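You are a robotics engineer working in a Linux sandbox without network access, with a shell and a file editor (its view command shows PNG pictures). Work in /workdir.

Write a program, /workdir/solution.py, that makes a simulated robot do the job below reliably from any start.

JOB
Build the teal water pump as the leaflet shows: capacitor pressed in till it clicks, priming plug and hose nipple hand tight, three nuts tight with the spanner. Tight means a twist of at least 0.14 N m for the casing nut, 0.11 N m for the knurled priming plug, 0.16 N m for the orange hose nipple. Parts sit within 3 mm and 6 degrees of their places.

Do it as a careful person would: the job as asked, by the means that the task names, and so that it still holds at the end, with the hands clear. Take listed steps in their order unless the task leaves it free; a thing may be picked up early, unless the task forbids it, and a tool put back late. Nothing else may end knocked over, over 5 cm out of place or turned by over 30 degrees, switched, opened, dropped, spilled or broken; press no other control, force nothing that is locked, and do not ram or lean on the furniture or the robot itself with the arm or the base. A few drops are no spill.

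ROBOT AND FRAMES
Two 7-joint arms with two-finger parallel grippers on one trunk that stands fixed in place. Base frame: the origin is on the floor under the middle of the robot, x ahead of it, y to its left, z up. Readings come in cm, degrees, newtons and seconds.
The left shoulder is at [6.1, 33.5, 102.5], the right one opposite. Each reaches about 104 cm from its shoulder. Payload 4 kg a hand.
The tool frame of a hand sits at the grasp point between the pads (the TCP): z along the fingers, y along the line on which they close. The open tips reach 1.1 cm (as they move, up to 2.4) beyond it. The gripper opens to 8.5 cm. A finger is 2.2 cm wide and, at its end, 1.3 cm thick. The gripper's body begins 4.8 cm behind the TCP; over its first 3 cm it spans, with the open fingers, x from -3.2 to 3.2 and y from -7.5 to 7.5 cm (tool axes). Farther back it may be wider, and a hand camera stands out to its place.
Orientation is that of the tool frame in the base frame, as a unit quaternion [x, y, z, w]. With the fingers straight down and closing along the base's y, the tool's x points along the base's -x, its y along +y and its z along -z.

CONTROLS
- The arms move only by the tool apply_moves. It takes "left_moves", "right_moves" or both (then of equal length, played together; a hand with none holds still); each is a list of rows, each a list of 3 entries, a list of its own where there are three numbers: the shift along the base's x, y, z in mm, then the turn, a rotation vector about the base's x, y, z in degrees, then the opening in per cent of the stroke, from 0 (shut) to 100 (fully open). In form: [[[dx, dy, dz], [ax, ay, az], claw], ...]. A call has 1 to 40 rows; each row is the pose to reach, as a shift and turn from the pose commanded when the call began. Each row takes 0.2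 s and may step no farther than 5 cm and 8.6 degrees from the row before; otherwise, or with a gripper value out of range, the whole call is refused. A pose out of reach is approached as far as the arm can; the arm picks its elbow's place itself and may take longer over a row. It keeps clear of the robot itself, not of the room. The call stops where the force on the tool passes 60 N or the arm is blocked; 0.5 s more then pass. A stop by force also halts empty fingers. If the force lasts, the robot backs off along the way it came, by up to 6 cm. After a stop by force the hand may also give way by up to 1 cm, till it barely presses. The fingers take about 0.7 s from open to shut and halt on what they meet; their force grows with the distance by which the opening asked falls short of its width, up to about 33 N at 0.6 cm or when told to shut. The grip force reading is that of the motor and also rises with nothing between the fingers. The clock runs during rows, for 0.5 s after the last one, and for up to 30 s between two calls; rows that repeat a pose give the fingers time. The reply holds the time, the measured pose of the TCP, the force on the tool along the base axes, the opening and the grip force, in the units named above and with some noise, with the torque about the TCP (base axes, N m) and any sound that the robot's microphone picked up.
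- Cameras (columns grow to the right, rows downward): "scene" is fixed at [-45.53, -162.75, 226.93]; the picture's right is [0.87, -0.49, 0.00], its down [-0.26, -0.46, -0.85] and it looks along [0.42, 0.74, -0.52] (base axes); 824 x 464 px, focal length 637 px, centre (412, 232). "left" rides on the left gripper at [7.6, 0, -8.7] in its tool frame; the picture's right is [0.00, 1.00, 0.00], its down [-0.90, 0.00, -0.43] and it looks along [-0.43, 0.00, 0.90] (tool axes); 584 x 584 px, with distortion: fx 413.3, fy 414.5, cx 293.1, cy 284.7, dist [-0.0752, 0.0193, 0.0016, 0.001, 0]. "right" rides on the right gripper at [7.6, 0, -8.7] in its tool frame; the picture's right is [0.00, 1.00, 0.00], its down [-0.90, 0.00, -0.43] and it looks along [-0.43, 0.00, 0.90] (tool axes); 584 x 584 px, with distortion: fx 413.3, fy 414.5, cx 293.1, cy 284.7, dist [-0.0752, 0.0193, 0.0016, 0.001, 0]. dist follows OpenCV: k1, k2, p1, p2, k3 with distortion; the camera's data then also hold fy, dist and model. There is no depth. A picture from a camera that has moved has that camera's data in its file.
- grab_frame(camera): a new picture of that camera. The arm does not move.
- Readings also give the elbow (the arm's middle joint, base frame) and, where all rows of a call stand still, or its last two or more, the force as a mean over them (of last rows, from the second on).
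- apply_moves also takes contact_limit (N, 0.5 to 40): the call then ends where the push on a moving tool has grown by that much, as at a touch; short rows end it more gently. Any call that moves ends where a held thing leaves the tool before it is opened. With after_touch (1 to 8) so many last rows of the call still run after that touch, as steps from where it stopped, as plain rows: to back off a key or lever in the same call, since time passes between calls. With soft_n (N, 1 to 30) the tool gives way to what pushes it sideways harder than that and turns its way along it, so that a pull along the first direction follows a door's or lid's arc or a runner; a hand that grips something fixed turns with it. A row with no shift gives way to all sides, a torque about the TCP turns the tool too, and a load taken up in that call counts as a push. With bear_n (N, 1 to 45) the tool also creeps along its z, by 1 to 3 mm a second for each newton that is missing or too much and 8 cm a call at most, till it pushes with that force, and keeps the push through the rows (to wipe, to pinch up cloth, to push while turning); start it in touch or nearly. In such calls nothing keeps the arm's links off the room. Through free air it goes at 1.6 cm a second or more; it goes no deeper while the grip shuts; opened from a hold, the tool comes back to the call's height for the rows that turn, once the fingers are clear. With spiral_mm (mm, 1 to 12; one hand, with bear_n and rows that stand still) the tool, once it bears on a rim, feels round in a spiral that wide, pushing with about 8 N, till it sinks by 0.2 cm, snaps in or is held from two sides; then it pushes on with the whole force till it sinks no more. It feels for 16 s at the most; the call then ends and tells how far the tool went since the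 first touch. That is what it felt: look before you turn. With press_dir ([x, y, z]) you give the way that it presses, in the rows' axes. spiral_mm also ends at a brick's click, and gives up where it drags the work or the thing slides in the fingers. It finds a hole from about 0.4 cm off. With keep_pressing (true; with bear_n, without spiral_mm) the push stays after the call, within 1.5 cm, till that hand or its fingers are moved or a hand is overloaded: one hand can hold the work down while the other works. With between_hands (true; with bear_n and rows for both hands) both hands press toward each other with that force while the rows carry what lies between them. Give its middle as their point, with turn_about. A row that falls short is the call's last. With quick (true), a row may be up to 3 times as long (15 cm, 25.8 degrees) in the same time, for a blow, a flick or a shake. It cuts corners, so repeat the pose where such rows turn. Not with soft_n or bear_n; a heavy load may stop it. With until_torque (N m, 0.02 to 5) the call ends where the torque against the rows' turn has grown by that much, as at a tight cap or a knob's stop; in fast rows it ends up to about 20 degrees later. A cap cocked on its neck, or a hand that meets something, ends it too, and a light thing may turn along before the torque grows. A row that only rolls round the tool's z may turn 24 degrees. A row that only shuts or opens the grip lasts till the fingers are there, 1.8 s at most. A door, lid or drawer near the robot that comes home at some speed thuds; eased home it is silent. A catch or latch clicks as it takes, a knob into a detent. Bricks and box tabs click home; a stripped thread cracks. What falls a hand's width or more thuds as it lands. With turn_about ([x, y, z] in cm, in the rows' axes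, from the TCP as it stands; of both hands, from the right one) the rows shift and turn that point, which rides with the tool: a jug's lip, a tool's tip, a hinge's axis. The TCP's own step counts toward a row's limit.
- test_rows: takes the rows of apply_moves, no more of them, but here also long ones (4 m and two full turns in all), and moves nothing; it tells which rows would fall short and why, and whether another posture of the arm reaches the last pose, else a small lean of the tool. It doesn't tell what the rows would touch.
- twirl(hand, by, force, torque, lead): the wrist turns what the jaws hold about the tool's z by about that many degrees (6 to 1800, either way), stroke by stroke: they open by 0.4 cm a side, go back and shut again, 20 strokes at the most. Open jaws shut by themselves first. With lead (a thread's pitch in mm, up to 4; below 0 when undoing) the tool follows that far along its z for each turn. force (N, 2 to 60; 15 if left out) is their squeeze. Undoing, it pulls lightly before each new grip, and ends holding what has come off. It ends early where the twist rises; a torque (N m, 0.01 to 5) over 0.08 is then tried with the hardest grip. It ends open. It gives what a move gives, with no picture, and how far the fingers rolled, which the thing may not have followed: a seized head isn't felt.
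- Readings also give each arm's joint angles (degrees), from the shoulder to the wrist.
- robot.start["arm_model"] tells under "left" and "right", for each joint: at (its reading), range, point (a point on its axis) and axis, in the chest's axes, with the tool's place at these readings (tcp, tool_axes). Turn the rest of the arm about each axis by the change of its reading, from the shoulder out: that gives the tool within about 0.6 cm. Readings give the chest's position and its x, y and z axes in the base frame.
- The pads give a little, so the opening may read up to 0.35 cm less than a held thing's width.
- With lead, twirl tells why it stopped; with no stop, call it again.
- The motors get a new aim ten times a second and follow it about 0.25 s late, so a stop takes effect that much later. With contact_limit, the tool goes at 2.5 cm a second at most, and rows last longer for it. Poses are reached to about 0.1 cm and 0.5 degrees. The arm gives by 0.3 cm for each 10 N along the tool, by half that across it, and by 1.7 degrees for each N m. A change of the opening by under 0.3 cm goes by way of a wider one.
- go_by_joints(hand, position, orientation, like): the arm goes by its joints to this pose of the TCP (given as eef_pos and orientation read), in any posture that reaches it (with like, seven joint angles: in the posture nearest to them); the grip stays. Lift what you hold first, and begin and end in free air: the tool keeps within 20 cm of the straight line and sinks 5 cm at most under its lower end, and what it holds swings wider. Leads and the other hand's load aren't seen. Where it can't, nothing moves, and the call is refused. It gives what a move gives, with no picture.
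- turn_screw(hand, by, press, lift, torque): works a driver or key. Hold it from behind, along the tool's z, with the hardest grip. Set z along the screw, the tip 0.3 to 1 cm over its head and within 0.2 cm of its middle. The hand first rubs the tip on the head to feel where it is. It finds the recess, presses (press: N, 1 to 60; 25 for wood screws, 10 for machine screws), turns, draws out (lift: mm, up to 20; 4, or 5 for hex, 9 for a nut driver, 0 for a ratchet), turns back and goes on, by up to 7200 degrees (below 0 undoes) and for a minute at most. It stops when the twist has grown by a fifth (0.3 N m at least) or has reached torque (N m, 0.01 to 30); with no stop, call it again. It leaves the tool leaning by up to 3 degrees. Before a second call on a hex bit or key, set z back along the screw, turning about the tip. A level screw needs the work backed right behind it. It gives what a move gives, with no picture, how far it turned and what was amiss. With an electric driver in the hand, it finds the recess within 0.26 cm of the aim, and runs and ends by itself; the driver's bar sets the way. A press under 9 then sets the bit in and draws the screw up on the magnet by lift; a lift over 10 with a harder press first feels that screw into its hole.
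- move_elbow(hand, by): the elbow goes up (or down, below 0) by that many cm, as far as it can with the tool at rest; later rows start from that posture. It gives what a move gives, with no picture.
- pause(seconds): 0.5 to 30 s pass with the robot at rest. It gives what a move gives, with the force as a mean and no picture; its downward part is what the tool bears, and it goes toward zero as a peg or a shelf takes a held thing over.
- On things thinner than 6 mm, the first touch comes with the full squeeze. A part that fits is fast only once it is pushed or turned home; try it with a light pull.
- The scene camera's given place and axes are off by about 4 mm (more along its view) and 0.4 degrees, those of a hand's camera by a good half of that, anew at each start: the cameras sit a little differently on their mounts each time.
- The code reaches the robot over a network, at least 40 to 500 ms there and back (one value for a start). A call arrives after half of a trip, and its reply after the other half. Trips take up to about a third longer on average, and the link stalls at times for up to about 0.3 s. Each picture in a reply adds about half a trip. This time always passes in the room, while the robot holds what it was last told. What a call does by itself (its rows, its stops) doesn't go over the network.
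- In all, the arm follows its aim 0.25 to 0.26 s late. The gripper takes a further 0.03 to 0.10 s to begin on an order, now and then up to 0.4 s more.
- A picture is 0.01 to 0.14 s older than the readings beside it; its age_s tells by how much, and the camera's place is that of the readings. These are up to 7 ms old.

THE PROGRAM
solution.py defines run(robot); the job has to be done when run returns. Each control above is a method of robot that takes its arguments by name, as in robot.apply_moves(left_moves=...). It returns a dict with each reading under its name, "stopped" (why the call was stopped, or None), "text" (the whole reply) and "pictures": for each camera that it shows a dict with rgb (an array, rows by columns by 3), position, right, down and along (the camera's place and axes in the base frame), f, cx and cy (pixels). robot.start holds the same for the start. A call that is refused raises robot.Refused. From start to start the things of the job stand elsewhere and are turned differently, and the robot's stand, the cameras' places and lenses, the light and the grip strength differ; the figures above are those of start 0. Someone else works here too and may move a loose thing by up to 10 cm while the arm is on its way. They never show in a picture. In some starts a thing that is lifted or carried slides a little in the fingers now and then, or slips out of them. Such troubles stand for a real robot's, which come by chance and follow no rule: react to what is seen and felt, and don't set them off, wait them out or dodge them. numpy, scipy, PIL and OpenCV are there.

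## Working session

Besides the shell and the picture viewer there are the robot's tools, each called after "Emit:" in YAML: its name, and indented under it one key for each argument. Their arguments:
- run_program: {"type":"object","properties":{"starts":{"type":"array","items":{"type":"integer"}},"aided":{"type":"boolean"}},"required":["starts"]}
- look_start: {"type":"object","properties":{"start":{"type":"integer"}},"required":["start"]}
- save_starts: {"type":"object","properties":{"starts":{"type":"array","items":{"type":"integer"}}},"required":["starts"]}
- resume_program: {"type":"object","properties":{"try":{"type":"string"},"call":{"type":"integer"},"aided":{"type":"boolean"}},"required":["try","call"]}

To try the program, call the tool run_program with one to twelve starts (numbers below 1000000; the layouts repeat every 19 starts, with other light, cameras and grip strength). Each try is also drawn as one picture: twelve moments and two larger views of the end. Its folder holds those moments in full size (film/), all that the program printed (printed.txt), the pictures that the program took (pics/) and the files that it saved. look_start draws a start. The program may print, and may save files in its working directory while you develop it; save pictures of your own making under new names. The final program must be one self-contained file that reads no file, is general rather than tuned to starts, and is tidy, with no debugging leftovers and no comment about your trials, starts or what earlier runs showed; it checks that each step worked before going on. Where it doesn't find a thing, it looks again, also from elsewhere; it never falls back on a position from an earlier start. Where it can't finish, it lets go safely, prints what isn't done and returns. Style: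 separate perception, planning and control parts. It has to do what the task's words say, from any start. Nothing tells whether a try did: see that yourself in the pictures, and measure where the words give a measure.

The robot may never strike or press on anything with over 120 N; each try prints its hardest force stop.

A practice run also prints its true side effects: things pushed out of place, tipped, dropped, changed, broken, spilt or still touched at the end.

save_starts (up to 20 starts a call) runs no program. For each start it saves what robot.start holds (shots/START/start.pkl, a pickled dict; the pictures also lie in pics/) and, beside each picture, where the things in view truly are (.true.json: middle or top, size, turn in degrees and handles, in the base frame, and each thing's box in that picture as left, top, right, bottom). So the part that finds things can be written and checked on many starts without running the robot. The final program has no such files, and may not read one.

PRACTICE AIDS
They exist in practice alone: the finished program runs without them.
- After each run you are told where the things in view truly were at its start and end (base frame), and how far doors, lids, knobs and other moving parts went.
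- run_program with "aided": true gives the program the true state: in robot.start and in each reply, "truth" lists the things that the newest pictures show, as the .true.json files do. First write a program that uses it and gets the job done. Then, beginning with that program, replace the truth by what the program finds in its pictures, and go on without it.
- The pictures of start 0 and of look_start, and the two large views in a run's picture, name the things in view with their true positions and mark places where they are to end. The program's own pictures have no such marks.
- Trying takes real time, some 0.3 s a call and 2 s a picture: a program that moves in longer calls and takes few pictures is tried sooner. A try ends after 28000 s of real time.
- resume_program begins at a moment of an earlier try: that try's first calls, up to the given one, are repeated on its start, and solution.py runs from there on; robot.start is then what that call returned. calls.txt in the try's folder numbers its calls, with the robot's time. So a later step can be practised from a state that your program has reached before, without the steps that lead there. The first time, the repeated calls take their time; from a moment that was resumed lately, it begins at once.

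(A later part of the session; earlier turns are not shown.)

```bash
cd /workdir; W=200 dev/sl.sh 034_start100 "stud doesn't show" 22 12; W=200 dev/sl.sh 034_start107 "stud doesn't show" 22 12; grep -n "def sight_ring" -A36 dev/src/30_percept.py; grep -h TURNED runs/034_*/log.txt | awk '{print}' | tail -0; for s in 100 101 102 103 104 105 106 107 108 109 111; do echo -n "$s "; grep TURNED runs/034_start$s/log.txt | tail -1 | cut -c1-150; done
```

```text
 t-0.021
#881 [4] [0.3,0.4,0.0] r0.1 c0 -> [57.31,34.74,89.59] y12.9 l1.1 M[0.03,0.32,-0.35] T[-0.02,-0.02,0.04] w1.38  t0.017 f13.71
#882 [10] [0.0,0.0,14.7] r0.0 c0 {'cl': 2.5} -> [57.35,34.8,91.0] y12.9 l1.1 F[-0.4,0.1,-1.2] T[-0.01,-0.01,0.0] w1.38 
#883 [8] [0.0,0.0,40.0] r0.0 c0 {'cl': 14} -> [57.41,34.83,95.1] y12.9 l1.1 F[1.0,0.5,-0.1] T[0.02,0.03,0.01] w1.38 
    tighten TURNED [45.0, 54.0, 43.5] call 883 real 4020
STEP 16 going over the nuts again call 883 real 4020 cpu 141
    tighten spanner_sweep [ -75.6 -145.6]
#884 [1] [0.4,0.9,19.4] r0.4 c0 -> [57.34,34.99,96.98] y12.4 l1.1 F[1.0,-0.6,-1.5] T[0.01,0.0,0.03] w1.38 
#885 go_by -> [70.55,23.66,96.91] y74.2 l2.6 F[0.1,-0.1,-1.0] T[0.01,-0.01,-0.02] w1.38 
#886 [12] [0.0,0.0,-56.4] r0.0 c0 {'cl': 12} -> [70.54,23.56,91.3] y74.1 l2.7 F[-1.5,0.4,-0.2] T[0.04,-0.03,0.01] w1.38 
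    check_hold in_hand spanner (72.68,30.78,89.20) y-105.8 l0.2 change p[ 0.05  0.13 -0.11] r[ 0.2 -0.5 -0.4] s0.46
    aim_ring sight_ring None
#889 [2] [-0.2,-0.1,56.4] r0.3 c0 -> [70.67,23.66,96.92] y74.2 l2.7 F[-0.5,0.1,-0.4] T[0.01,-0.03,-0.01] w1.38 
#890 go_by -> [63.15,29.03,103.74] y-0.0 l25.3 F[0.3,-0.4,-0.8] T[-0.02,0.02,-0.01] w1.38 
    find_pump detect pump (70.34,35.71,74.08) y5.1 l0.0 s0.39
    find_pump refine (70.35,35.72,74.08) y-114.1 l0.0 d[0.01 0.01 0.  ] dy0.8 s0.35
PRINT going over the nuts again: the stud doesn't show through the ring
#893 go_by -> [52.24,15.36,98.74] y80.5 l2.4 F[-0.2,1.2,-1.1] T[0.02,-0.02,0.05] w1.38 
#894 [37] [0.0,0.0,-182.4] r0.0 c0 {'cl': 12} -> [52.1,15.25,80.49] y80.3 l2.4 F[-0.2,-0.4,-0.2] T[-0.01,0.0,-0.05] w1.38 
    check_hold in_hand spanner (53.43,22.66,78.36) y-99.5 l0.1 change p[-0.03 -0.04 -0.02] r[ 0.1 -0.1  0.2] s0.55
#897 [5] [0.2,-0.4,-17.9] r0.2 c0 -> [52.23,15.32,78.65] y80.3 l2.4 M[0.2,-0.07,-0.67] T[-0.01,-0.02,-0.03] w1.38 
#898 [12] [-0.0,-0.0,-12.0] r0.0 c0 {'cl': 5} -> [52.34,15.21,77.52] y80.3 l2.4 F[-0.5,-0.1,0.0] T[0.08,-0.04,0.02] w1.38 
#899 [2] [0.0,0.0,0.0] r0.0 c24 -> [52.27,15.22,77.52] y79.9 l2.4 M[-0.17,0.06,-0.21] T[0.02,-0.01,-0.02] w2.03 
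#900 [8] [0.0,0.0,40.0] r0.0 c24 {'cl': 8} -> [52.24,15.26,81.53] y79.9 l2.4 F[-0.1,0.2,-0.6] T[0.0,0.01,0.02] w2.03 
#901 [6] [-0.2,-0.3,154.6] r0.2 c24 -> [52.26,15.23,96.96] y79.9 l2.4 F[-0.5,-0.3,-1.3] T[-0.03,-0.01,0.0] w2.03 
#902 go_by -> [67.26,35.76,103.71] y0.1 l25.4 F[-0.5,0.5,-0.3] T[-0.01,0.03,-0.01] w2.03 
    find_pump detect pump (70.35,35.74,74.08) y52.2 l0.0 s0.36

#619 [4] [-0.0,-0.0,-1.0] r0.0 c0 -> [66.49,26.53,89.73] y34.3 l1.0 M[-2.59,-0.74,0.32] T[0.05,-0.04,0.04] w1.38  t-0.023
#620 [4] [-0.9,-0.1,0.0] r0.2 c0 -> [66.49,26.54,89.73] y34.0 l1.1 M[-0.62,-0.29,-0.11] T[0.05,-0.04,0.02] w1.38  t0.012 f13.68
#621 [24] [0.0,0.0,15.0] r0.0 c0 {'cl': 3.0} -> [66.46,26.58,91.2] y33.7 l1.1 F[0.0,0.2,-0.9] T[0.0,0.01,-0.02] w1.38 
    check_hold in_hand spanner (72.80,30.76,89.11) y-147.3 l0.9 change p[ 0.   -0.02 -0.03] r[ 0.1 -0.3 -0.6] s0.60
    aim_ring sight_ring corner -23.3 askew 4.0 miss [ 0.02  0.01 -0.22]
#624 [11] [74.3,-27.1,0.0] r64.0 c0 -> [73.94,23.8,91.19] y97.9 l1.0 F[0.1,0.1,-0.1] T[0.0,-0.04,-0.02] w1.38 
#625 [4] [0.1,0.1,-0.0] r0.0 c0 -> [73.92,23.79,91.19] y97.7 l1.0 M[-0.11,0.4,-0.57] T[0.01,-0.01,-0.05] w1.38 
    aim_ring sight_ring None
#628 [2] [-8.4,3.8,57.9] r5.0 c0 -> [73.02,24.38,96.86] y93.0 l1.9 F[-0.3,-0.1,-0.6] T[0.03,0.01,-0.01] w1.38 
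#629 go_by -> [63.25,28.85,103.66] y0.2 l25.7 F[0.1,-1.0,-1.6] T[0.0,0.03,0.01] w1.38 
    find_pump detect pump (70.36,35.81,74.04) y-2.8 l0.0 s0.44
    find_pump refine (70.36,35.82,74.04) y-122.8 l0.0 d[0. 0. 0.] dy0.0 s0.38
PRINT tightening nut 1: the stud doesn't show through the ring
#632 go_by -> [55.68,8.15,98.76] y95.6 l0.3 F[0.1,-0.1,-1.0] T[0.0,0.01,0.01] w1.38 
#633 [37] [0.0,0.0,-184.3] r0.0 c0 {'cl': 12} -> [55.61,8.2,80.25] y95.6 l0.3 F[0.2,0.3,-1.1] T[0.0,-0.01,-0.01] w1.38 
    check_hold in_hand spanner (54.90,15.76,78.30) y-84.4 l0.9 change p[ 0.02 -0.02 -0.05] r[ 0.3 -0.9  1. ] s0.58
#636 [5] [-0.9,-0.2,-18.7] r1.4 c0 -> [55.55,8.22,78.51] y94.8 l0.7 M[0.22,0.08,-0.65] T[0.01,0.01,-0.03] w1.38 
#637 [12] [-0.0,-0.0,-12.0] r0.0 c0 {'cl': 5} -> [55.57,8.19,77.52] y94.6 l0.3 F[0.2,0.0,0.2] T[-0.06,0.02,0.02] w1.38 row 12 : the force on the tool changed by as much as was asked; CMD=LINE,as far a
#638 [2] [0.0,0.0,0.0] r0.0 c24 -> [55.57,8.18,77.51] y94.8 l0.5 M[0.07,-0.14,0.02] T[0.0,-0.01,0.01] w2.04 
#639 [8] [0.0,0.0,40.0] r0.0 c24 {'cl': 8} -> [55.54,8.13,81.48] y94.8 l0.6 F[0.7,-0.4,-0.3] T[-0.02,-0.02,-0.02] w2.04 
#640 [6] [-0.1,-0.6,154.0] r0.4 c24 -> [55.55,8.3,96.95] y94.8 l0.6 F[0.2,-0.3,-1.1] T[-0.02,0.0,0.05] w2.04 
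#641 go_by -> [67.22,35.85,103.69] y0.1 l25.5 F[0.2,-0.3,0.1] T[0.01,0.02,0.0] w2.04 
    find_pump detect pump (70.35,35.82,74.04) y55.8 l0.0 s0.40
333:def sight_ring(view, spanner, stud):
334-    """The spanner's pose, the end of the stud that shows through its ring, and the turn of the nut."""
335-    spanner = refine([view], SPANNER_RING, spanner, (0.15, 0.15, 0.1, 0, 0, 0), 0.01)[0]
336-    end, score = refine([view], STUD_END, frame(stud), (0.3, 0.3, 0, 0, 0, 0))
337-    if score > 0.45:
338-        stud = end[:3, 3]
339-    yaws = np.arange(0, 60, 2.0)
340-    nuts = [upright(stud - UP * (STUD_TOP - NUT_FOOT), yaw) for yaw in yaws]
341-    wave = np.mean(agreement([view], hexagon(1.3, 0.3), nuts, 0.02) * np.exp(6j * np.radians(yaws)))
342-    if score > 0.45 or abs(wave) > 0.03:
343-        return spanner, stud, float(np.angle(wave, deg=True) / 6)
344-    return None
345-
346-
347-# ------------------------------------------------------------------ things that have gone astray
348-
349-MAP_STEP = 0.15
350-MAP_XS, MAP_YS = np.arange(46.0, 91.0, MAP_STEP), np.arange(-10.0, 62.0, MAP_STEP)
351-MAP_LEVEL = 1.2             # over the bench
352-LEANING = 25.0              # a part that leans more than this has fallen over
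353-
354-
355-def fallen(part, pose):
356-    return part.solid is not None and lean_of(pose) > (90.0 if part is SHIELD else LEANING)
357-
358-
359-def is_mat(image):
360-    return np.hypot((image[..., 0] / image[..., 1] - 0.9) / 0.06, (image[..., 2] / image[..., 1] - 0.98) / 0.1) < 1
361-
362-
363-def is_wood(image):
364-    return np.hypot(image[..., 0] / image[..., 1] - 1.28, image[..., 2] / image[..., 1] - 0.7) < 0.13
365-
366-
367-def bench_map(view, bench):
368-    """The bench as a view shows it, with the colour cast and the exposure taken out, and its mask."""
369-    image, clear = view.plan(MAP_XS, MAP_YS, bench + MAP_LEVEL)
100     tighten TURNED [45.0, 54.0, 43.5, 460.5, 6.0, 9.0] call 1377 real 5098
101     tighten TURNED [60.0, 52.5, 76.5] call 955 real 4594
102     tighten TURNED [51.0, 54.0, 49.5, 6.0, 7.5] call 986 real 4438
103     tighten TURNED [31.5, 25.5, 34.5, 10.5, 6.0] call 779 real 4053
104     tighten TURNED [79.5, 46.5, 70.5, 6.0, 45.0, 7.5, 3.0] call 1097 real 4717
105     tighten TURNED [75.0, 45.0, 42.0, 15.0, 6.0, 9.0] call 1783 real 6430
106     tighten TURNED [25.5, 22.5, 25.5, 12.0, 10.5] call 1101 real 4521
107     tighten TURNED [24.0, 31.5, 27.0, 12.0, 9.0] call 875 real 4189
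108     tighten TURNED [15.0, 19.5, 33.0, 7.5, 6.0] call 720 real 3399
109     tighten TURNED [22.5, 25.5, 22.5] call 733 real 3791
111     tighten TURNED [121.5, 40.5, 70.5, 6.0, 13.5, 10.5, 6.0] call 1143 real 4995
```

```bash
cd /workdir && ls dev dev/src && wc -l dev/src/* && cat dev/src/60_job* | head -700
```

```text
dev:
base0.py
build.sh
cal0.py
case.sh
cases.py
e.py
e030.py
e031.py
ed.py
final_v9.py
hooks.py
kin.py
lg.sh
m0.npy
meas.py
mock.py
mont.py
nuts.py
pt.py
rec.py
sh.py
sl.sh
src
src_v1
src_v2
src_v3
src_v4
src_v5
src_v6
src_v7
src_v8
studies.py
tw.py
x_old.py

dev/src:
10_head.py
20_parts.py
30_percept.py
40_plan.py
50_arm.py
60_job.py
   133 dev/src/10_head.py
   215 dev/src/20_parts.py
   525 dev/src/30_percept.py
   519 dev/src/40_plan.py
   184 dev/src/50_arm.py
   975 dev/src/60_job.py
  2551 total
# ======================================================================================
# The job
# ======================================================================================

BENCH_GUESS = 74.0
WORK_AREA = (46.0, 91.0, -4.0, 62.0)
LEVEL_VIEWS = ((54, 42, 36, 0, 25), (70, 44, 36, 0, 25), (68, 14, 36, 0, 25), (52, 14, 32, 0, 25))
SLANTED_VIEWS = ((66, 24, 37, -65, 15), (60, 30, 37, 0, 0), (66, 30, 37, 60, 15), (76, 32, 34, 0, 55))
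LOOSE = (HOUSING, CASING, SHIELD, GASKET, IMPELLER, ROTOR, SPANNER, BEARING, NIPPLE, CAPACITOR, SEAL, PLUG)
LIKELY = 0.3                # an outline's score that confirms a thing where it is expected
STEP_TIME, JOB_TIME = 1500.0, 4200.0    # seconds after which no further search or try is begun


@dataclass(eq=False)
class Thing:
    """A loose part: where it was last seen lying and, while it is carried, its pose in the hand."""
    part: Part
    pose: np.ndarray = None
    held: np.ndarray = None
    near: np.ndarray = None     # where it was lost from sight
    home: np.ndarray = None     # where it is put back
    ground: Ground = None       # what stands round it, once it has gone astray
    shun: tuple = ()            # grasps that have been tried on it in vain where it lies
    misses: int = 0             # tries at it since it was last held or drawn out
    in_the_way: bool = False    # whether the pump has been moved aside for it

    def trail(self):
        """Points over which it may have fallen."""
        ends = [pose[:2, 3] for pose in (self.home, self.near) if pose is not None]
        return np.linspace(ends[0], ends[-1], 12) if ends else np.zeros((0, 2))

    def stuck(self):
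        """Whether it has gone astray to where the fingers don't get round it."""
        return self.ground is not None and self.misses >= 3 and self.part not in (GASKET, SPANNER)


@dataclass
class Thread:
    """A nut on its stud."""
    axis: np.ndarray
    outward: float              # the direction from the pump's middle to the stud
    turn: float = 0.0           # how far the fingers have turned the nut
    firm: bool = False

    @property
    def phase(self):
        """How far into a stroke the fingers lie on its flats."""
        return (self.turn + NUT_STROKE / 2) % NUT_STROKE

    def hand(self, phase=0.0):
        return turned(nut_hand(self.axis, self.outward), -phase, self.axis)


class Job:
    def __init__(self, robot):
        self.arm = Arm(robot)
        self.bench = BENCH_GUESS
        self.things = [Thing(part) for part in (*LOOSE, NUT, NUT, NUT)]
        self.pump = None
        self.station = None             # where the pump is to stand for the step in hand
        self.look = HOUSING             # how the pump looks by now
        self.height = ROTOR.rest + ROTOR.height
        self.headroom = 0.0             # for a thing that may have fallen on the pump
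        self.carried = None
        self.maps = {}                  # of the bench as it was found
        self.key = 0.0                  # the turn of the shaft's flat in the housing
        self.threads = {}               # by the angle of the stud
        self.spanner_turn = 0.0         # made on the nut in work
        self.spanner_turns = []         # made on the nuts before it
        self.ringed = None              # the axis of the nut that the spanner is on
        self.threaded = False           # whether the fitting in work has taken its thread
        self.deadline = STEP_TIME

    # ---------------------------------------------------------------- finding things

    def thing(self, part):
        return next(thing for thing in self.things if thing.part is part)

    def clear(self, hang=2.6):
        """The height at which the tool passes over everything with so much hanging below it."""
        return self.bench + self.height + self.headroom + 1.5 + hang

    def sweep(self, stations):
        views = []
        for x, y, distance, yaw, tilt in stations:
            pose = view_pose(np.array([x, y, self.bench]), distance, yaw, tilt)
            self.arm.travel(self.arm.kinematics.within_reach(pose), self.clear())
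            views.append(self.arm.look())
        return views

    def taken(self, thing, core=5.0):
        """Places that belong to other things, each with its radius."""
        places = [(other.pose, other.part.radius) for other in self.things
                  if other is not thing and other.pose is not None]
        if self.pump is None:
            return places
        studs = [(frame(self.stud(angle)), 1.0) for angle in STUD_ANGLES if thing.part is NUT]
        return places + studs + [(self.pump, core)]

    def pump_bodies(self):
        if self.pump is None:
            return []
        bodies = [(FINS + STUDS + ring(1.5, self.height)).points, CAPACITOR.body * [1.2, 1.2, 1] + CAPACITOR_SEAT.foot]
        bodies += [np.r_[CASING.body, OUTLET.points] + CASING_SEAT.foot] if self.look is CLOSED else []
        return [place(self.pump, points) for points in bodies]

    def bodies(self, thing):
        """Everything that is known but one thing, each as points whose hull holds it."""
        return self.pump_bodies() + [place(other.pose, other.part.body) for other in self.things
                                     if other is not thing and other.pose is not None]

    def survey(self):
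        """Calibrates the camera and finds the bench and the parts on it."""
        arm = self.arm
        arm.robot.go_by_joints(hand="right", position=[37, -35, 108], orientation=[0, 1, 0, 0])
        level, slanted = self.sweep(LEVEL_VIEWS), self.sweep(SLANTED_VIEWS)
        arm.mount = calibrate(level + slanted)
        for view in level + slanted:
            view.correct(arm.mount)
        heights = []
        for thing in self.things:
            found = detect(level, thing.part, self.bench + thing.part.rest, WORK_AREA, self.taken(thing), rise=0.3)
            if found and found[0][1] > thing.part.sure:
                thing.pose = found[0][0]
                heights.append(thing.pose[2, 3] - thing.part.rest)
        if not heights:
            raise Failed("no part of the pump is to be seen")
        self.bench = float(np.median(heights))
        for thing in self.things:
            if thing.pose is not None:
                thing.pose[2, 3] = self.bench + thing.part.rest
        for stations, views in ((LEVEL_VIEWS, level), (SLANTED_VIEWS, slanted)):
            self.maps[stations] = [bench_map(view, self.bench) for view in views]
        housing = self.thing(HOUSING)
        self.pump = self.search(housing) if housing.pose is None else housing.pose
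        self.things.remove(housing)

    def leads(self, thing):
        """Points where a lost thing may rest: where it was lost, where something like it shows, or on the pump."""
        part, taken = thing.part, self.taken(thing)
        if part.wide and self.headroom:
            yield self.pump[:3, 3] + [-2.5, 0.0, self.height - 4.0]
        if thing.near is not None and (self.pump is None or gap(thing.near, self.pump) > 6.0):
            yield np.r_[thing.near[:2, 3], self.bench]
        for stations in (LEVEL_VIEWS, SLANTED_VIEWS):
            views = self.sweep(stations)
            found = [fit for rest in {part.rest, 0.0} for fit in detect(views, part, self.bench + rest, WORK_AREA, taken)]
            found = [(np.r_[pose[:2, 3], self.bench], score) for pose, score in sorted(found, key=lambda fit: -fit[1])]
            yield from [point for point, score in found[:2] if score > part.sure]
            maps = [bench_map(without(view, self.bodies(thing)), self.bench) for view in views]
            yield from novelties(maps, self.maps[stations], part, self.bench, thing.trail())[:10]
            yield from [point for point, score in found[:2] if score > 0.2]
            if self.pump is not None and stations is LEVEL_VIEWS:
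                views = self.look_round(self.pump[:3, 3] + UP * (self.height - 3), 26)
                found = [fit for rise in np.arange(6.0, self.height + 0.5) for fit in
                         detect(views, part, self.bench + rise, around(self.pump, 9.0), self.hidden(thing), 1, 0.6)]
                yield from [pose[:3, 3] - UP for pose, score in sorted(found, key=lambda fit: -fit[1])[:2] if score > 0.2]

    def hidden(self, thing):
        """Places where something else would pass for a thing."""
        return self.taken(thing, 1.5 if thing.part.colour == "grey" else 0.0)

    def look_round(self, point, distance):
        """Three pictures of a place, from above and from the sides that the pump doesn't hide."""
        arm, views = self.arm, []
        away = 180.0 if self.pump is None else bearing_of(point - self.pump[:3, 3])
        obstacles = np.vstack([point, TEST_PANEL + UP * self.bench, *self.bodies(None)])
        for offset in (polar(1, away), polar(distance / 3, away - 70), polar(distance / 3, away + 70)):
            pose = view_pose(np.minimum(point + offset, [86, 53, 999]), distance)
            while clearance(arm.kinematics.within_reach(pose), STROKE, obstacles) < 2.5:
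                pose = raised(pose, 1.0)
            arm.travel(arm.kinematics.within_reach(pose), self.clear())
            views.append(without(arm.look(), self.pump_bodies()[:1] if point[2] < self.bench + 4 else []))
        return views

    def search(self, thing):
        """The pose of a lost thing, whichever way up it rests."""
        part, seen, best = thing.part, [], (None, 0.0)
        self.arm.grip(STROKE)
        for point in self.leads(thing):
            self.mind_time(f"the {part.name} is not to be had")
            if all(np.linalg.norm(point - other) > 1.2 + 0.3 * part.extent for other in seen):
                try:
                    views = self.look_round(point, 16.5 + max(part.extent, part.height / 2))
                except Failed:
                    self.withdraw()
                    continue
                seen.append(point)
                steep = self.pump is not None and gap(frame(point), self.pump) < 11.0 and len(seen) < 8
                best = max(best, study(views, part, point, self.hidden(thing), steep), key=lambda fit: fit[1])
                if best[1] > part.sure or (best[1] > LIKELY and len(seen) > 3):
                    return best[0]
        if best[1] > 0.25:
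            return best[0]
        raise Failed(f"the {part.name} is not to be found")

    def lose(self, thing, near):
        if thing.near is None or gap(near, thing.near) > 1.0:
            thing.shun = ()
        thing.pose, thing.near = None, near

    def spot(self, thing):
        """Renews a thing's pose from close by."""
        view, was, part = self.arm.look(), thing.pose, thing.part
        if lean_of(was) > 0.1:
            found = [refine([view], part.outline, was, (0.3, 0.3, 0, 0, 0, 3 * bool(part.period)))]
        else:
            found = detect([view], part, was[2, 3], around(was, 1.0), count=2)
        if found and found[0][1] > LIKELY:
            pose = found[0][0]
            spin = wrap(yaw_of(pose) - yaw_of(was), part.period) if part.period else 0.0
            thing.pose = frame(pose[:3, 3], turn(UP, spin) @ was[:3, :3])
            if gap(pose, was) < 0.6:
                return view
            thing.shun = ()
        else:
            self.lose(thing, was)
        raise Failed("it was not where it had been")

    def sight_pump(self, view):
        """Renews the pump's pose from a picture; if it isn't where it was, finds it anew."""
        if self.carried:
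            view = past(view, self.carried.part, self.carried.held)
        pose, score = refine([view], self.look.outline, self.pump, (0.4, 0.4, 0, 0, 0, 3))
        if score < LIKELY:
            self.find_pump()
            raise Failed("the pump was not where it had been")
        self.pump = pose

    def find_pump(self, *looks):
        """Finds the pump round its last place, as it has looked so far or in other ways."""
        arm, thing = self.arm, self.carried
        for yaw, distance in ((0, 22), (-30, 28), (30, 28)):
            pose = view_pose(self.pump[:3, 3] + UP * self.height, distance, yaw)
            if thing:
                pose = shifted(pose, polar(-8.0, yaw + 60 * (thing.part is SPANNER)))
            arm.travel(arm.kinematics.within_reach(pose), self.clear(self.hang()))
            view = past(arm.look(), thing.part, thing.held) if thing else arm.look()
            for look in (self.look, *looks):
                found = detect([view], look, self.bench, around(self.pump, 13.0), count=3)
                if found and found[0][1] > LIKELY:
                    pose = found[0][0]
                    options = [turned(pose, a, pose[:3, 3]) for a in np.arange(0, 360, look.period)]
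                    pose = min(options, key=lambda option: abs(wrap(yaw_of(option) - yaw_of(self.pump))))
                    self.pump = refine([view], look.outline, pose, (0.3, 0.3, 0, 0, 0, 2))[0]
                    return
        raise Failed("the pump is not to be found")

    def overview(self, *looks):
        """A picture of the pump from straight above, between the open fingers; renews its pose."""
        arm = self.arm
        for _ in range(2):
            pose = view_pose(self.pump[:3, 3] + UP * self.height, 17, yaw_of(self.pump) / 2)
            arm.travel(arm.kinematics.within_reach(pose), self.clear())
            arm.grip(STROKE)
            view = arm.look()
            for look in (*looks, self.look):
                pose, score = refine([view], look.outline, self.pump, (0.4, 0.4, 0, 0, 0, 3))
                if score > LIKELY:
                    self.pump = pose
                    return view
            self.find_pump(*looks)
        raise Failed("the pump doesn't show clearly")

    # ---------------------------------------------------------------- handling

    def hang(self):
        """How far below the tool point the fingers or their load reach."""
        if not self.carried:
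            return 2.6
        pose = self.arm.pose @ self.carried.held
        sag = self.carried.part.extent * np.sin(np.radians(lean_of(pose))) * (lean_of(pose) > 20)
        return max(2.6, self.arm.pose[2, 3] - pose[2, 3] + min(sag, 6.0))

    def fetch(self, thing, grip, goal=None, period=0.0):
        """Takes a thing up from where it lies, with a grip that will also do at a goal."""
        arm, part = self.arm, thing.part
        if thing.pose is not None and self.hemmed_in(thing, thing.pose):
            self.lose(thing, thing.pose)
< truncated lines 331-415 >
...reaches(cup_hand(goal, yaw_of(goal))):
                self.haul(goal)
                break
        thing.in_the_way, thing.misses, thing.shun = True, 0, ()

    def turn_over(self, thing, pose):
        """Takes a part and sets it down in the open: upright, or at least so that it can be stood up next."""
        arm, part = self.arm, thing.part
        clear = self.clear(3.0 + max(part.height / 2, part.radius))
        thing.misses += 1
        lift = choose_lift(arm.kinematics, part, pose, thing.ground, thing.shun, clear)
        thing.shun += (lift.grasp,)
        if thing.in_the_way:
            thing.ground.add(place(raised(self.station, self.bench), PUMP_ROOM))
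        spot = choose_spot(arm.kinematics, part, pose, lift, thing.ground, clear)
        arm.grip(lift.width + LIFT_SPARE)
        arm.travel(raised(lift.grasp, 4.0), clear, [lift.grasp])
        arm.settle(raised(lift.grasp, 2.5), 0.06, 2)
        self.take(thing, pose, lift.grasp, lift.width, 0.5)
        thing.in_the_way = False
        arm.travel(raised(spot, 4.0), clear, [spot])
        arm.settle(raised(spot, 1.2), 0.1, 2)
        arm.lower(2.0, 3, 0.08)
        self.part_with()
        arm.grip(lift.width + LIFT_SPARE)
        if part is SHIELD and lift.tilt > 45:
            self.topple(thing)
        arm.step(UP * 4.0, pace=0.5)

    def topple(self, thing):
        """Lets go of the shield, which stands on its edge, and draws it over by its upper ear."""
        arm, yaw = self.arm, yaw_of(self.arm.pose)
        hook = pinch(thing.near[:3, 3] + polar(3.0, yaw, 4.3), 0.0, yaw, 30.0, 0.0)
        arm.step(-3.5 * arm.pose[:3, 2], pace=0.3)
        arm.travel(raised(hook, 3.0), self.clear(), [hook])
        arm.grip(0.0)
        arm.move(hook, pace=0.5, contact_limit=5)
        arm.step(polar(-5.5, yaw, 1.0), pace=0.4, contact_limit=8)
        self.lose(thing, shifted(thing.near, polar(-4.7, yaw)))

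    def draw_out(self, thing, pose):
        """Bears on a part with the shut fingers and draws it to where there is room to take it."""
        arm, thing.misses = self.arm, 0 if thing.stuck() else thing.misses + 1
        hand, shift = choose_drag(arm.kinematics, thing.part, pose, thing.ground, self.clear())
        arm.grip(0.0)
        arm.travel(raised(hand, 4.0), self.clear(), [hand, shifted(hand, shift)])
        if not arm.lower(5.5, 4, 0.2):
            raise Failed("the fingers did not find it")
        arm.step(-UP * 0.25)
        start = arm.pose
        arm.step(shift, pace=0.4, contact_limit=20)
        self.lose(thing, shifted(pose @ frame(UP * min(thing.part.height / 2, 4.2)), (arm.pose - start)[:3, 3]))
        arm.step(UP * 3.0, pace=0.5)

    def check_hold(self, view):
        thing = self.carried
        held, score = in_hand(view, thing.part, thing.held)
        if score > 0.2:
            thing.held = held

    def holding(self, pose):
        """The hand's pose that gives the carried thing this pose."""
        return pose @ inverse(self.carried.held)

    def foot_height(self):
        """Of the carried thing, over the bench."""
        return (self.arm.pose @ self.carried.held)[2, 3] - self.bench

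    def release(self):
        self.carried = None
        self.arm.grip(self.arm.width + 0.7)

    def part_with(self):
        """Notes that the carried thing is no longer in the hand, and where that was."""
        thing = self.carried
        self.lose(thing, self.arm.pose @ thing.held @ frame(UP * min(thing.part.height / 2, 4.2)))
        self.carried, self.ringed, self.arm.load = None, None, 0.0

    def withdraw(self):
        """Takes the hand straight up, off whatever it is at."""
        arm = self.arm
        if self.ringed is not None:
            self.ring_off()
        rise = self.clear(self.hang()) - arm.pose[2, 3]
        if rise > 0.5 and arm.move(arm.kinematics.within_reach(raised(arm.aim, min(rise, 4.0))), pace=0.5,
                                   contact_limit=14 if self.carried else 8):
            raise Failed("the hand is caught on something")

    def put_back(self):
        """Sets the carried thing down where it was taken from."""
        arm, thing = self.arm, self.carried
        arm.travel(arm.kinematics.within_reach(self.holding(raised(thing.home, 3.0))), self.clear(self.hang()))
        if not self.holds_fallen():
            self.check_hold(arm.look())
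        arm.settle(self.holding(raised(thing.home, 1.2)), 0.06, 3)
        arm.lower(1.2 if thing.part is SPANNER else 1.5, 5)
        if self.holds_fallen():
            self.part_with()
        else:
            thing.pose = thing.home
        self.release()
        self.withdraw()

    def holds_fallen(self):
        return self.carried is not None and fallen(self.carried.part, self.carried.home)

    def mind_time(self, trouble):
        if self.arm.reply["t"] > self.deadline:
            raise GaveUp(trouble)

    def attempt(self, label, action, *arguments, tries=14):
        """Runs a step, and again after a mishap; every other time with a fresh grip."""
        now = self.arm.reply["t"]
        self.deadline = np.clip(JOB_TIME, now + STEP_TIME / 5, now + STEP_TIME)
        for count in range(tries):
            try:
                if count:
                    self.mind_time(f"{label} goes on failing")
                    self.withdraw()
                    if self.holds_fallen() or (self.carried and count % 2 == 0):
                        self.put_back()
                return action(*arguments)
            except (Failed, self.arm.robot.Refused) as trouble:
                print(f"{label}: {trouble}")
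                if isinstance(trouble, Dropped):
                    thing = self.carried
                    self.part_with()
                    self.headroom = min(thing.part.extent, 4.0) * self.lost_at_pump(thing)
        raise GaveUp(f"{label} goes on failing")

    # ---------------------------------------------------------------- moving the pump

    def tow(self, station):
        """Brings the pump to where the hand can work on it from straight above."""
        self.station = station
        for _ in range(5):
            ready = workable(self.arm.kinematics, self.pump) if self.look is CLOSED else stands_at(self.pump, station)
            if ready or any(thing.in_the_way for thing in self.things):
                return
            if self.carried:
                self.put_back()
            self.haul(station)
        raise Failed("the pump doesn't follow to its working place")

    def haul(self, goal):
        """Draws the pump by its cup toward a goal, as far as one grip goes."""
        arm = self.arm
        if self.look is CLOSED:
            self.find_pump()
        route = tow_path(self.pump, goal)
        heading = (yaw_of(self.pump) + yaw_of(route[-1])) / 2
        ahead = [cup_hand(pump, heading) for pump in (self.pump, *route[::4], route[-1])]
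        arm.travel(arm.kinematics.within_reach(ahead[0] @ frame((0, 0, -7))), self.clear(), ahead)
        arm.grip(CUP_GRIP.width + CUP_GRIP.spare)
        if self.look is not CLOSED:
            self.sight_pump(arm.look())
        route = tow_path(self.pump, goal)
        if arm.move(cup_hand(self.pump, heading), pace=0.5, contact_limit=10):
            raise Failed("the fingers met something at the cup")
        if abs(arm.grip(0.0) - CUP_GRIP.width) < 0.4:
            arm.follow([(cup_hand(pump, heading), 0.0) for pump in route + route[-1:] * 2])
            self.pump = route[-1]
        arm.grip(CUP_GRIP.width + CUP_GRIP.spare)
        self.find_pump()

    # ---------------------------------------------------------------- stacking

    def bring(self, seat, key):
        """Carries a part over its seat; gives its pose there for a height of its foot.

        key: its turn in the housing, if that matters.
        """
        arm, part = self.arm, seat.part
        yaw = yaw_of(arm.pose @ self.carried.held)
        if seat.period:
            in_fingers = yaw - yaw_of(arm.pose)
            yaw = in_fingers + wrap(yaw_of(self.pump) + key - in_fingers, seat.period)
        else:
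            yaw = np.clip(yaw, -20, 20)
        yaw -= yaw_of(self.pump)

        def above(height):
            return self.pump @ upright([*seat.foot[:2], height], yaw)

        passing = self.height + 0.8
        ahead = [self.holding(above(passing)), self.holding(above(seat.foot[2]))]
        if self.look is CLOSED:
            self.find_pump()
            arm.travel(self.holding(above(seat.entry + 2.5)), self.clear(self.hang()), ahead[1:])
        else:
            arm.travel(standoff(ahead[0], 5.0 + part.radius), self.clear(self.hang()), ahead)
            view = arm.look()
            self.sight_pump(view)
            self.check_hold(view)
            arm.move(self.holding(above(passing)))
        view = arm.look()
        self.check_hold(view)
        if part is NUT:
            self.sight_stud(view, above(STUD_TOP))
        return above

    def set_on(self, seat, key=0.0):
        """Brings the carried part to the pump and lowers it into its seat."""
        arm, above = self.arm, self.bring(seat, key)
        depth = seat.reach or seat.foot[2]
        arm.move(self.holding(above(seat.entry + 1.0)), pace=1.5)
        arm.settle(self.holding(above(seat.entry + 0.25)), 0.045, 4)
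        arm.heard = ""
        if depth > seat.entry:
            return
        if self.foot_height() > depth + 1.2:
            arm.lower(self.foot_height() - depth - 0.7, 6, 0.2)
        for force in (5, 10) if seat.reach else (5, 10, 0):
            if force:
                arm.lower(self.foot_height() - depth + 0.6, force, 0.08)
            else:
                arm.feel(8)
            if self.foot_height() < depth + seat.slack:
                return
        arm.move(self.holding(above(max(seat.entry + 1.0, self.foot_height()))), pace=0.8)
        raise Failed("it stops short of its seat")

    def seen_in(self, seat):
        """Looks whether a part sits in its place."""
        view = self.overview(seat.look) if seat.look else self.overview()
        part, expected = seat.part, self.pump @ frame(seat.foot)
        if part.period:
            expected = best_yaw([view], part.outline, expected, min(part.period, 60))
        pose, score = refine([view], part.outline, expected, (0.3, 0.3, 0.5, 2, 2, 3 * bool(part.period)), 0.005)
        proud = pose[2, 3] - expected[2, 3]
        return (score > part.sure and colour_share([view], part, pose) > 0.35 and lean_of(pose) < 5
                and gap(pose, expected) < seat.aside + 0.4 * max(proud, 0) and -0.65 < proud < seat.proud)

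    def lost_at_pump(self, thing):
        return thing.pose is None and not self.carried and thing.near is not None and gap(thing.near, self.pump) < 10

    def landed_in(self, seat):
        """Looks, from above and then from all sides, whether a part that was lost at the pump is in its place."""
        thing = self.thing(seat.part)
        if not self.lost_at_pump(thing):
            return False
        with contextlib.suppress(Failed):
            if self.seen_in(seat):
                return True
        self.recover(thing)
        expected = self.pump @ frame(seat.foot)
        proud = thing.pose[2, 3] - expected[2, 3]
        return gap(thing.pose, expected) < seat.aside and -0.5 < proud < 0.6 * seat.proud and lean_of(thing.pose) < 4

    def fitted(self, seat):
        self.things.remove(self.thing(seat.part))
        self.headroom = 0.0
        self.height = max(self.height, seat.foot[2] + seat.part.height)
        self.look = seat.look or self.look

    def shaft_yaw(self):
        """The turn of the shaft's flat in the housing, seen against the black seal."""
        views = []
        for side in (3.2, -3.2):
            self.arm.travel(view_pose(place(self.pump, [0, side, SHAFT_TOP]), 14.5), self.bench + SHAFT_TOP + 2.5)
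            views.append(self.arm.look())
        return wrap(shaft_flat(views, self.pump @ frame(ROTOR_SEAT.foot)) - yaw_of(self.pump))

    def stack(self, seat, station):
        """Puts one part of the stack into its place."""
        arm, part = self.arm, seat.part
        thing = self.thing(part)
        if self.landed_in(seat):
            if part is CAPACITOR:
                self.press_again(seat)
            return self.fitted(seat)
        self.tow(station)
        if not self.carried:
            self.key = self.shaft_yaw() if part is IMPELLER else 0.0
            self.fetch(thing, seat.grip, self.pump @ upright(seat.foot, self.key), seat.period)
        self.set_on(seat, self.key)
        if part is CAPACITOR:
            self.press_home()
        if 3 < abs(self.key) < 40:
            play = np.copysign(5.0, self.key)
            arm.orbit(self.pump[:3, 3], -self.key - play)
            arm.orbit(self.pump[:3, 3], play)
        self.part_with()
        self.release()
        self.height = max(self.height, seat.foot[2] + part.height)
        self.withdraw()
        if not self.seen_in(seat):
            raise Failed("it is not seen in its place")
        return self.fitted(seat)

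    def find_flat(self, thing):
        """Looks straight down the impeller's bore for its flat."""
        self.arm.travel(view_pose(thing.pose[:3, 3] + UP * 1.5, 15.5), self.clear())
        self.arm.grip(STROKE)
        view = self.spot(thing)
        thing.pose = with_flat_found(view, thing.pose)

    def press_home(self):
        """Presses the capacitor on until its catch is heard."""
        for force in (9, 13, 0):
            if "snap" in self.arm.heard or "click" in self.arm.heard:
                return
            if force:
                self.arm.lower(0.8, force, 0.05)
        raise Failed("no click was heard")

    def press_again(self, seat):
        """Presses the shut fingers on a capacitor that stands in its cup, unless it is felt to be home."""
        arm = self.arm
        top = pinch(place(self.pump, seat.foot + UP * CAPACITOR.height), 0.0, 0.0, 10.0, -0.2)
        arm.grip(0.0)
        arm.travel(raised(top, 2.5), self.clear(), [top])
        arm.heard = ""
        arm.lower(3.0, 5)
        if arm.pose[2, 3] > top[2, 3] + 0.2:
            self.press_home()
        self.withdraw()

    # ---------------------------------------------------------------- nuts

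    def stud(self, angle, height=0.0):
        return place(self.pump, polar(STUD_CIRCLE, angle, height))

    def sight_stud(self, view, expected):
        """Corrects the pump's place by the end of one stud."""
        pose, score = refine([view], STUD_END, expected, (0.2, 0.2, 0, 0, 0, 0), 0.02)
        if score > 0.4:
            self.pump = shifted(self.pump, (pose - expected)[:3, 3])

    def nut_shows(self, angle):
        """Looks whether there is a nut on a stud."""
        view = self.overview()
        stud = frame(self.stud(angle, 14.0))
        found = detect([view], NUT, stud[2, 3], around(stud, 0.6), count=2, rise=0.4)
        return bool(found) and found[0][1] > NUT.sure

    def fit_nut(self, angle):
```

```bash
cd /workdir && sed -n 280,372p dev/src/60_job.py
```

```text
        if thing.pose is not None and thing.stuck():
            self.draw_out(thing, thing.pose)
        if thing.pose is None:
            self.recover(thing)
            self.tow(self.station)
        if part is IMPELLER:
            self.find_flat(thing)
        if part is GASKET and thing.ground:
            grip = replace(grip, period=0)
        thing.misses += 1
        obstacles = np.vstack(self.bodies(thing))
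        yaw, tilt = choose_grasp(arm.kinematics, grip, thing.pose, obstacles, goal, period, thing.shun, thing.ground)
        foot, tipped = thing.pose[:3, 3], tipping(thing.pose)
        if not part.period:
            thing.pose = tipped @ upright(foot, yaw - grip.yaw)
        on_part = inverse(thing.pose) @ tipped @ grip.pose(foot, yaw, tilt)
        above = max(0.0, part.height - grip.low) + 0.8
        thing.shun += (thing.pose @ on_part,)
        arm.grip(grip.width + grip.spare)
        arm.travel(arm.kinematics.within_reach(thing.pose @ raised(on_part, above + 2.7)), self.clear(),
                   [thing.pose @ on_part])
        self.spot(thing)
        if arm.move(thing.pose @ raised(on_part, above), pace=0.5, contact_limit=6):
            raise Failed("the fingers met something")
        self.take(thing, thing.pose, thing.pose @ on_part, grip.width, 0.25 + max(0.0, -grip.low))
        self.check_hold(arm.look())

    def take(self, thing, pose, grasp, width, short):
        """Goes down round a thing, shuts the fingers and lifts it; they may stop so far short of the grasp."""
        arm, opening = self.arm, self.arm.opening
        touched = arm.move(grasp, pace=0.25, contact_limit=5)
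        if arm.pose[2, 3] > grasp[2, 3] + short:
            raise Failed("the fingers met something")
        if not touched:
            arm.settle(grasp, 0.06, 2)
        if abs(arm.grip(0.0) - width) > 0.4:
            arm.grip(opening)
            raise Failed("the fingers did not close on it")
        thing.held, self.carried, arm.load = inverse(arm.pose) @ pose, thing, arm.width
        on_pump = pose[2, 3] > self.bench + 6.0 and not fallen(thing.part, pose)
        if thing.home is None or not (thing.part is SPANNER or on_pump):
            thing.home = pose
        arm.step(UP * 3.0, pace=1.0)
        thing.shun, thing.misses, self.headroom = (), 0, 0.0

    def recover(self, thing):
        """Finds a lost thing, and stands it up in the open if it has fallen over or lies at the pump's foot."""
        part = thing.part
        for _ in range(7):
            pose = self.search(thing)
            maps = [bench_map(view, self.bench) for view in self.sweep(LEVEL_VIEWS)]
            thing.ground = Ground(maps, self.maps[LEVEL_VIEWS], self.bodies(thing), self.bench)
            cramped = self.cramped(thing, pose)
            if not (fallen(part, pose) or thing.in_the_way or cramped or self.hemmed_in(thing, pose)):
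                thing.pose = pose
                return
            self.lose(thing, frame(waist(part, pose)[0]))
            if self.hemmed_in(thing, pose):
                self.make_room(thing)
            elif thing.stuck() or cramped:
                self.draw_out(thing, pose)
            else:
                self.turn_over(thing, pose)
        raise Failed("it doesn't stay upright")

    def cramped(self, thing, pose):
        """Whether a nut lies flat on the bench where the hand can't come at it from straight above."""
        return (thing.part is NUT and thing.misses < 2 and pose[2, 3] < self.bench + 2.0 and not fallen(NUT, pose)
                and not can_take_plumb(self.arm.kinematics, NUT_GRIP, pose, thing.ground))

    def hemmed_in(self, thing, pose):
        """Whether a thing lies so close to the pump that the fingers have missed it, or are bound to."""
        part = thing.part
        if not (thing.ground and part.solid and (thing.misses or part is NUT)) or thing.in_the_way:
            return False
        point = place(inverse(self.pump), waist(part, pose)[0])
        room = min(np.hypot(*point[:2]) - 6.0, np.hypot(*(point - CUP)[:2]) - 1.8) - part.radius
        return point[2] < 4.5 and room < (3.5 if thing.misses else 1.2)

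    def make_room(self, thing):
        """Shifts the pump along its length, away from a thing that lies at its foot."""
        beyond = (inverse(self.pump) @ thing.near)[0, 3] > 2.5
        for shift in (-4.5, -3.5, -2.5, -1.5) if beyond else (7.0, 5.0):
            goal = self.pump @ frame((shift, 0, 0))
            if self.arm.kinematics.reaches(cup_hand(goal, yaw_of(goal))):
                self.haul(goal)
                break
        thing.in_the_way, thing.misses, thing.shun = True, 0, ()

    def turn_over(self, thing, pose):
        """Takes a part and sets it down in the open: upright, or at least so that it can be stood up next."""
        arm, part = self.arm, thing.part
        clear = self.clear(3.0 + max(part.height / 2, part.radius))
```

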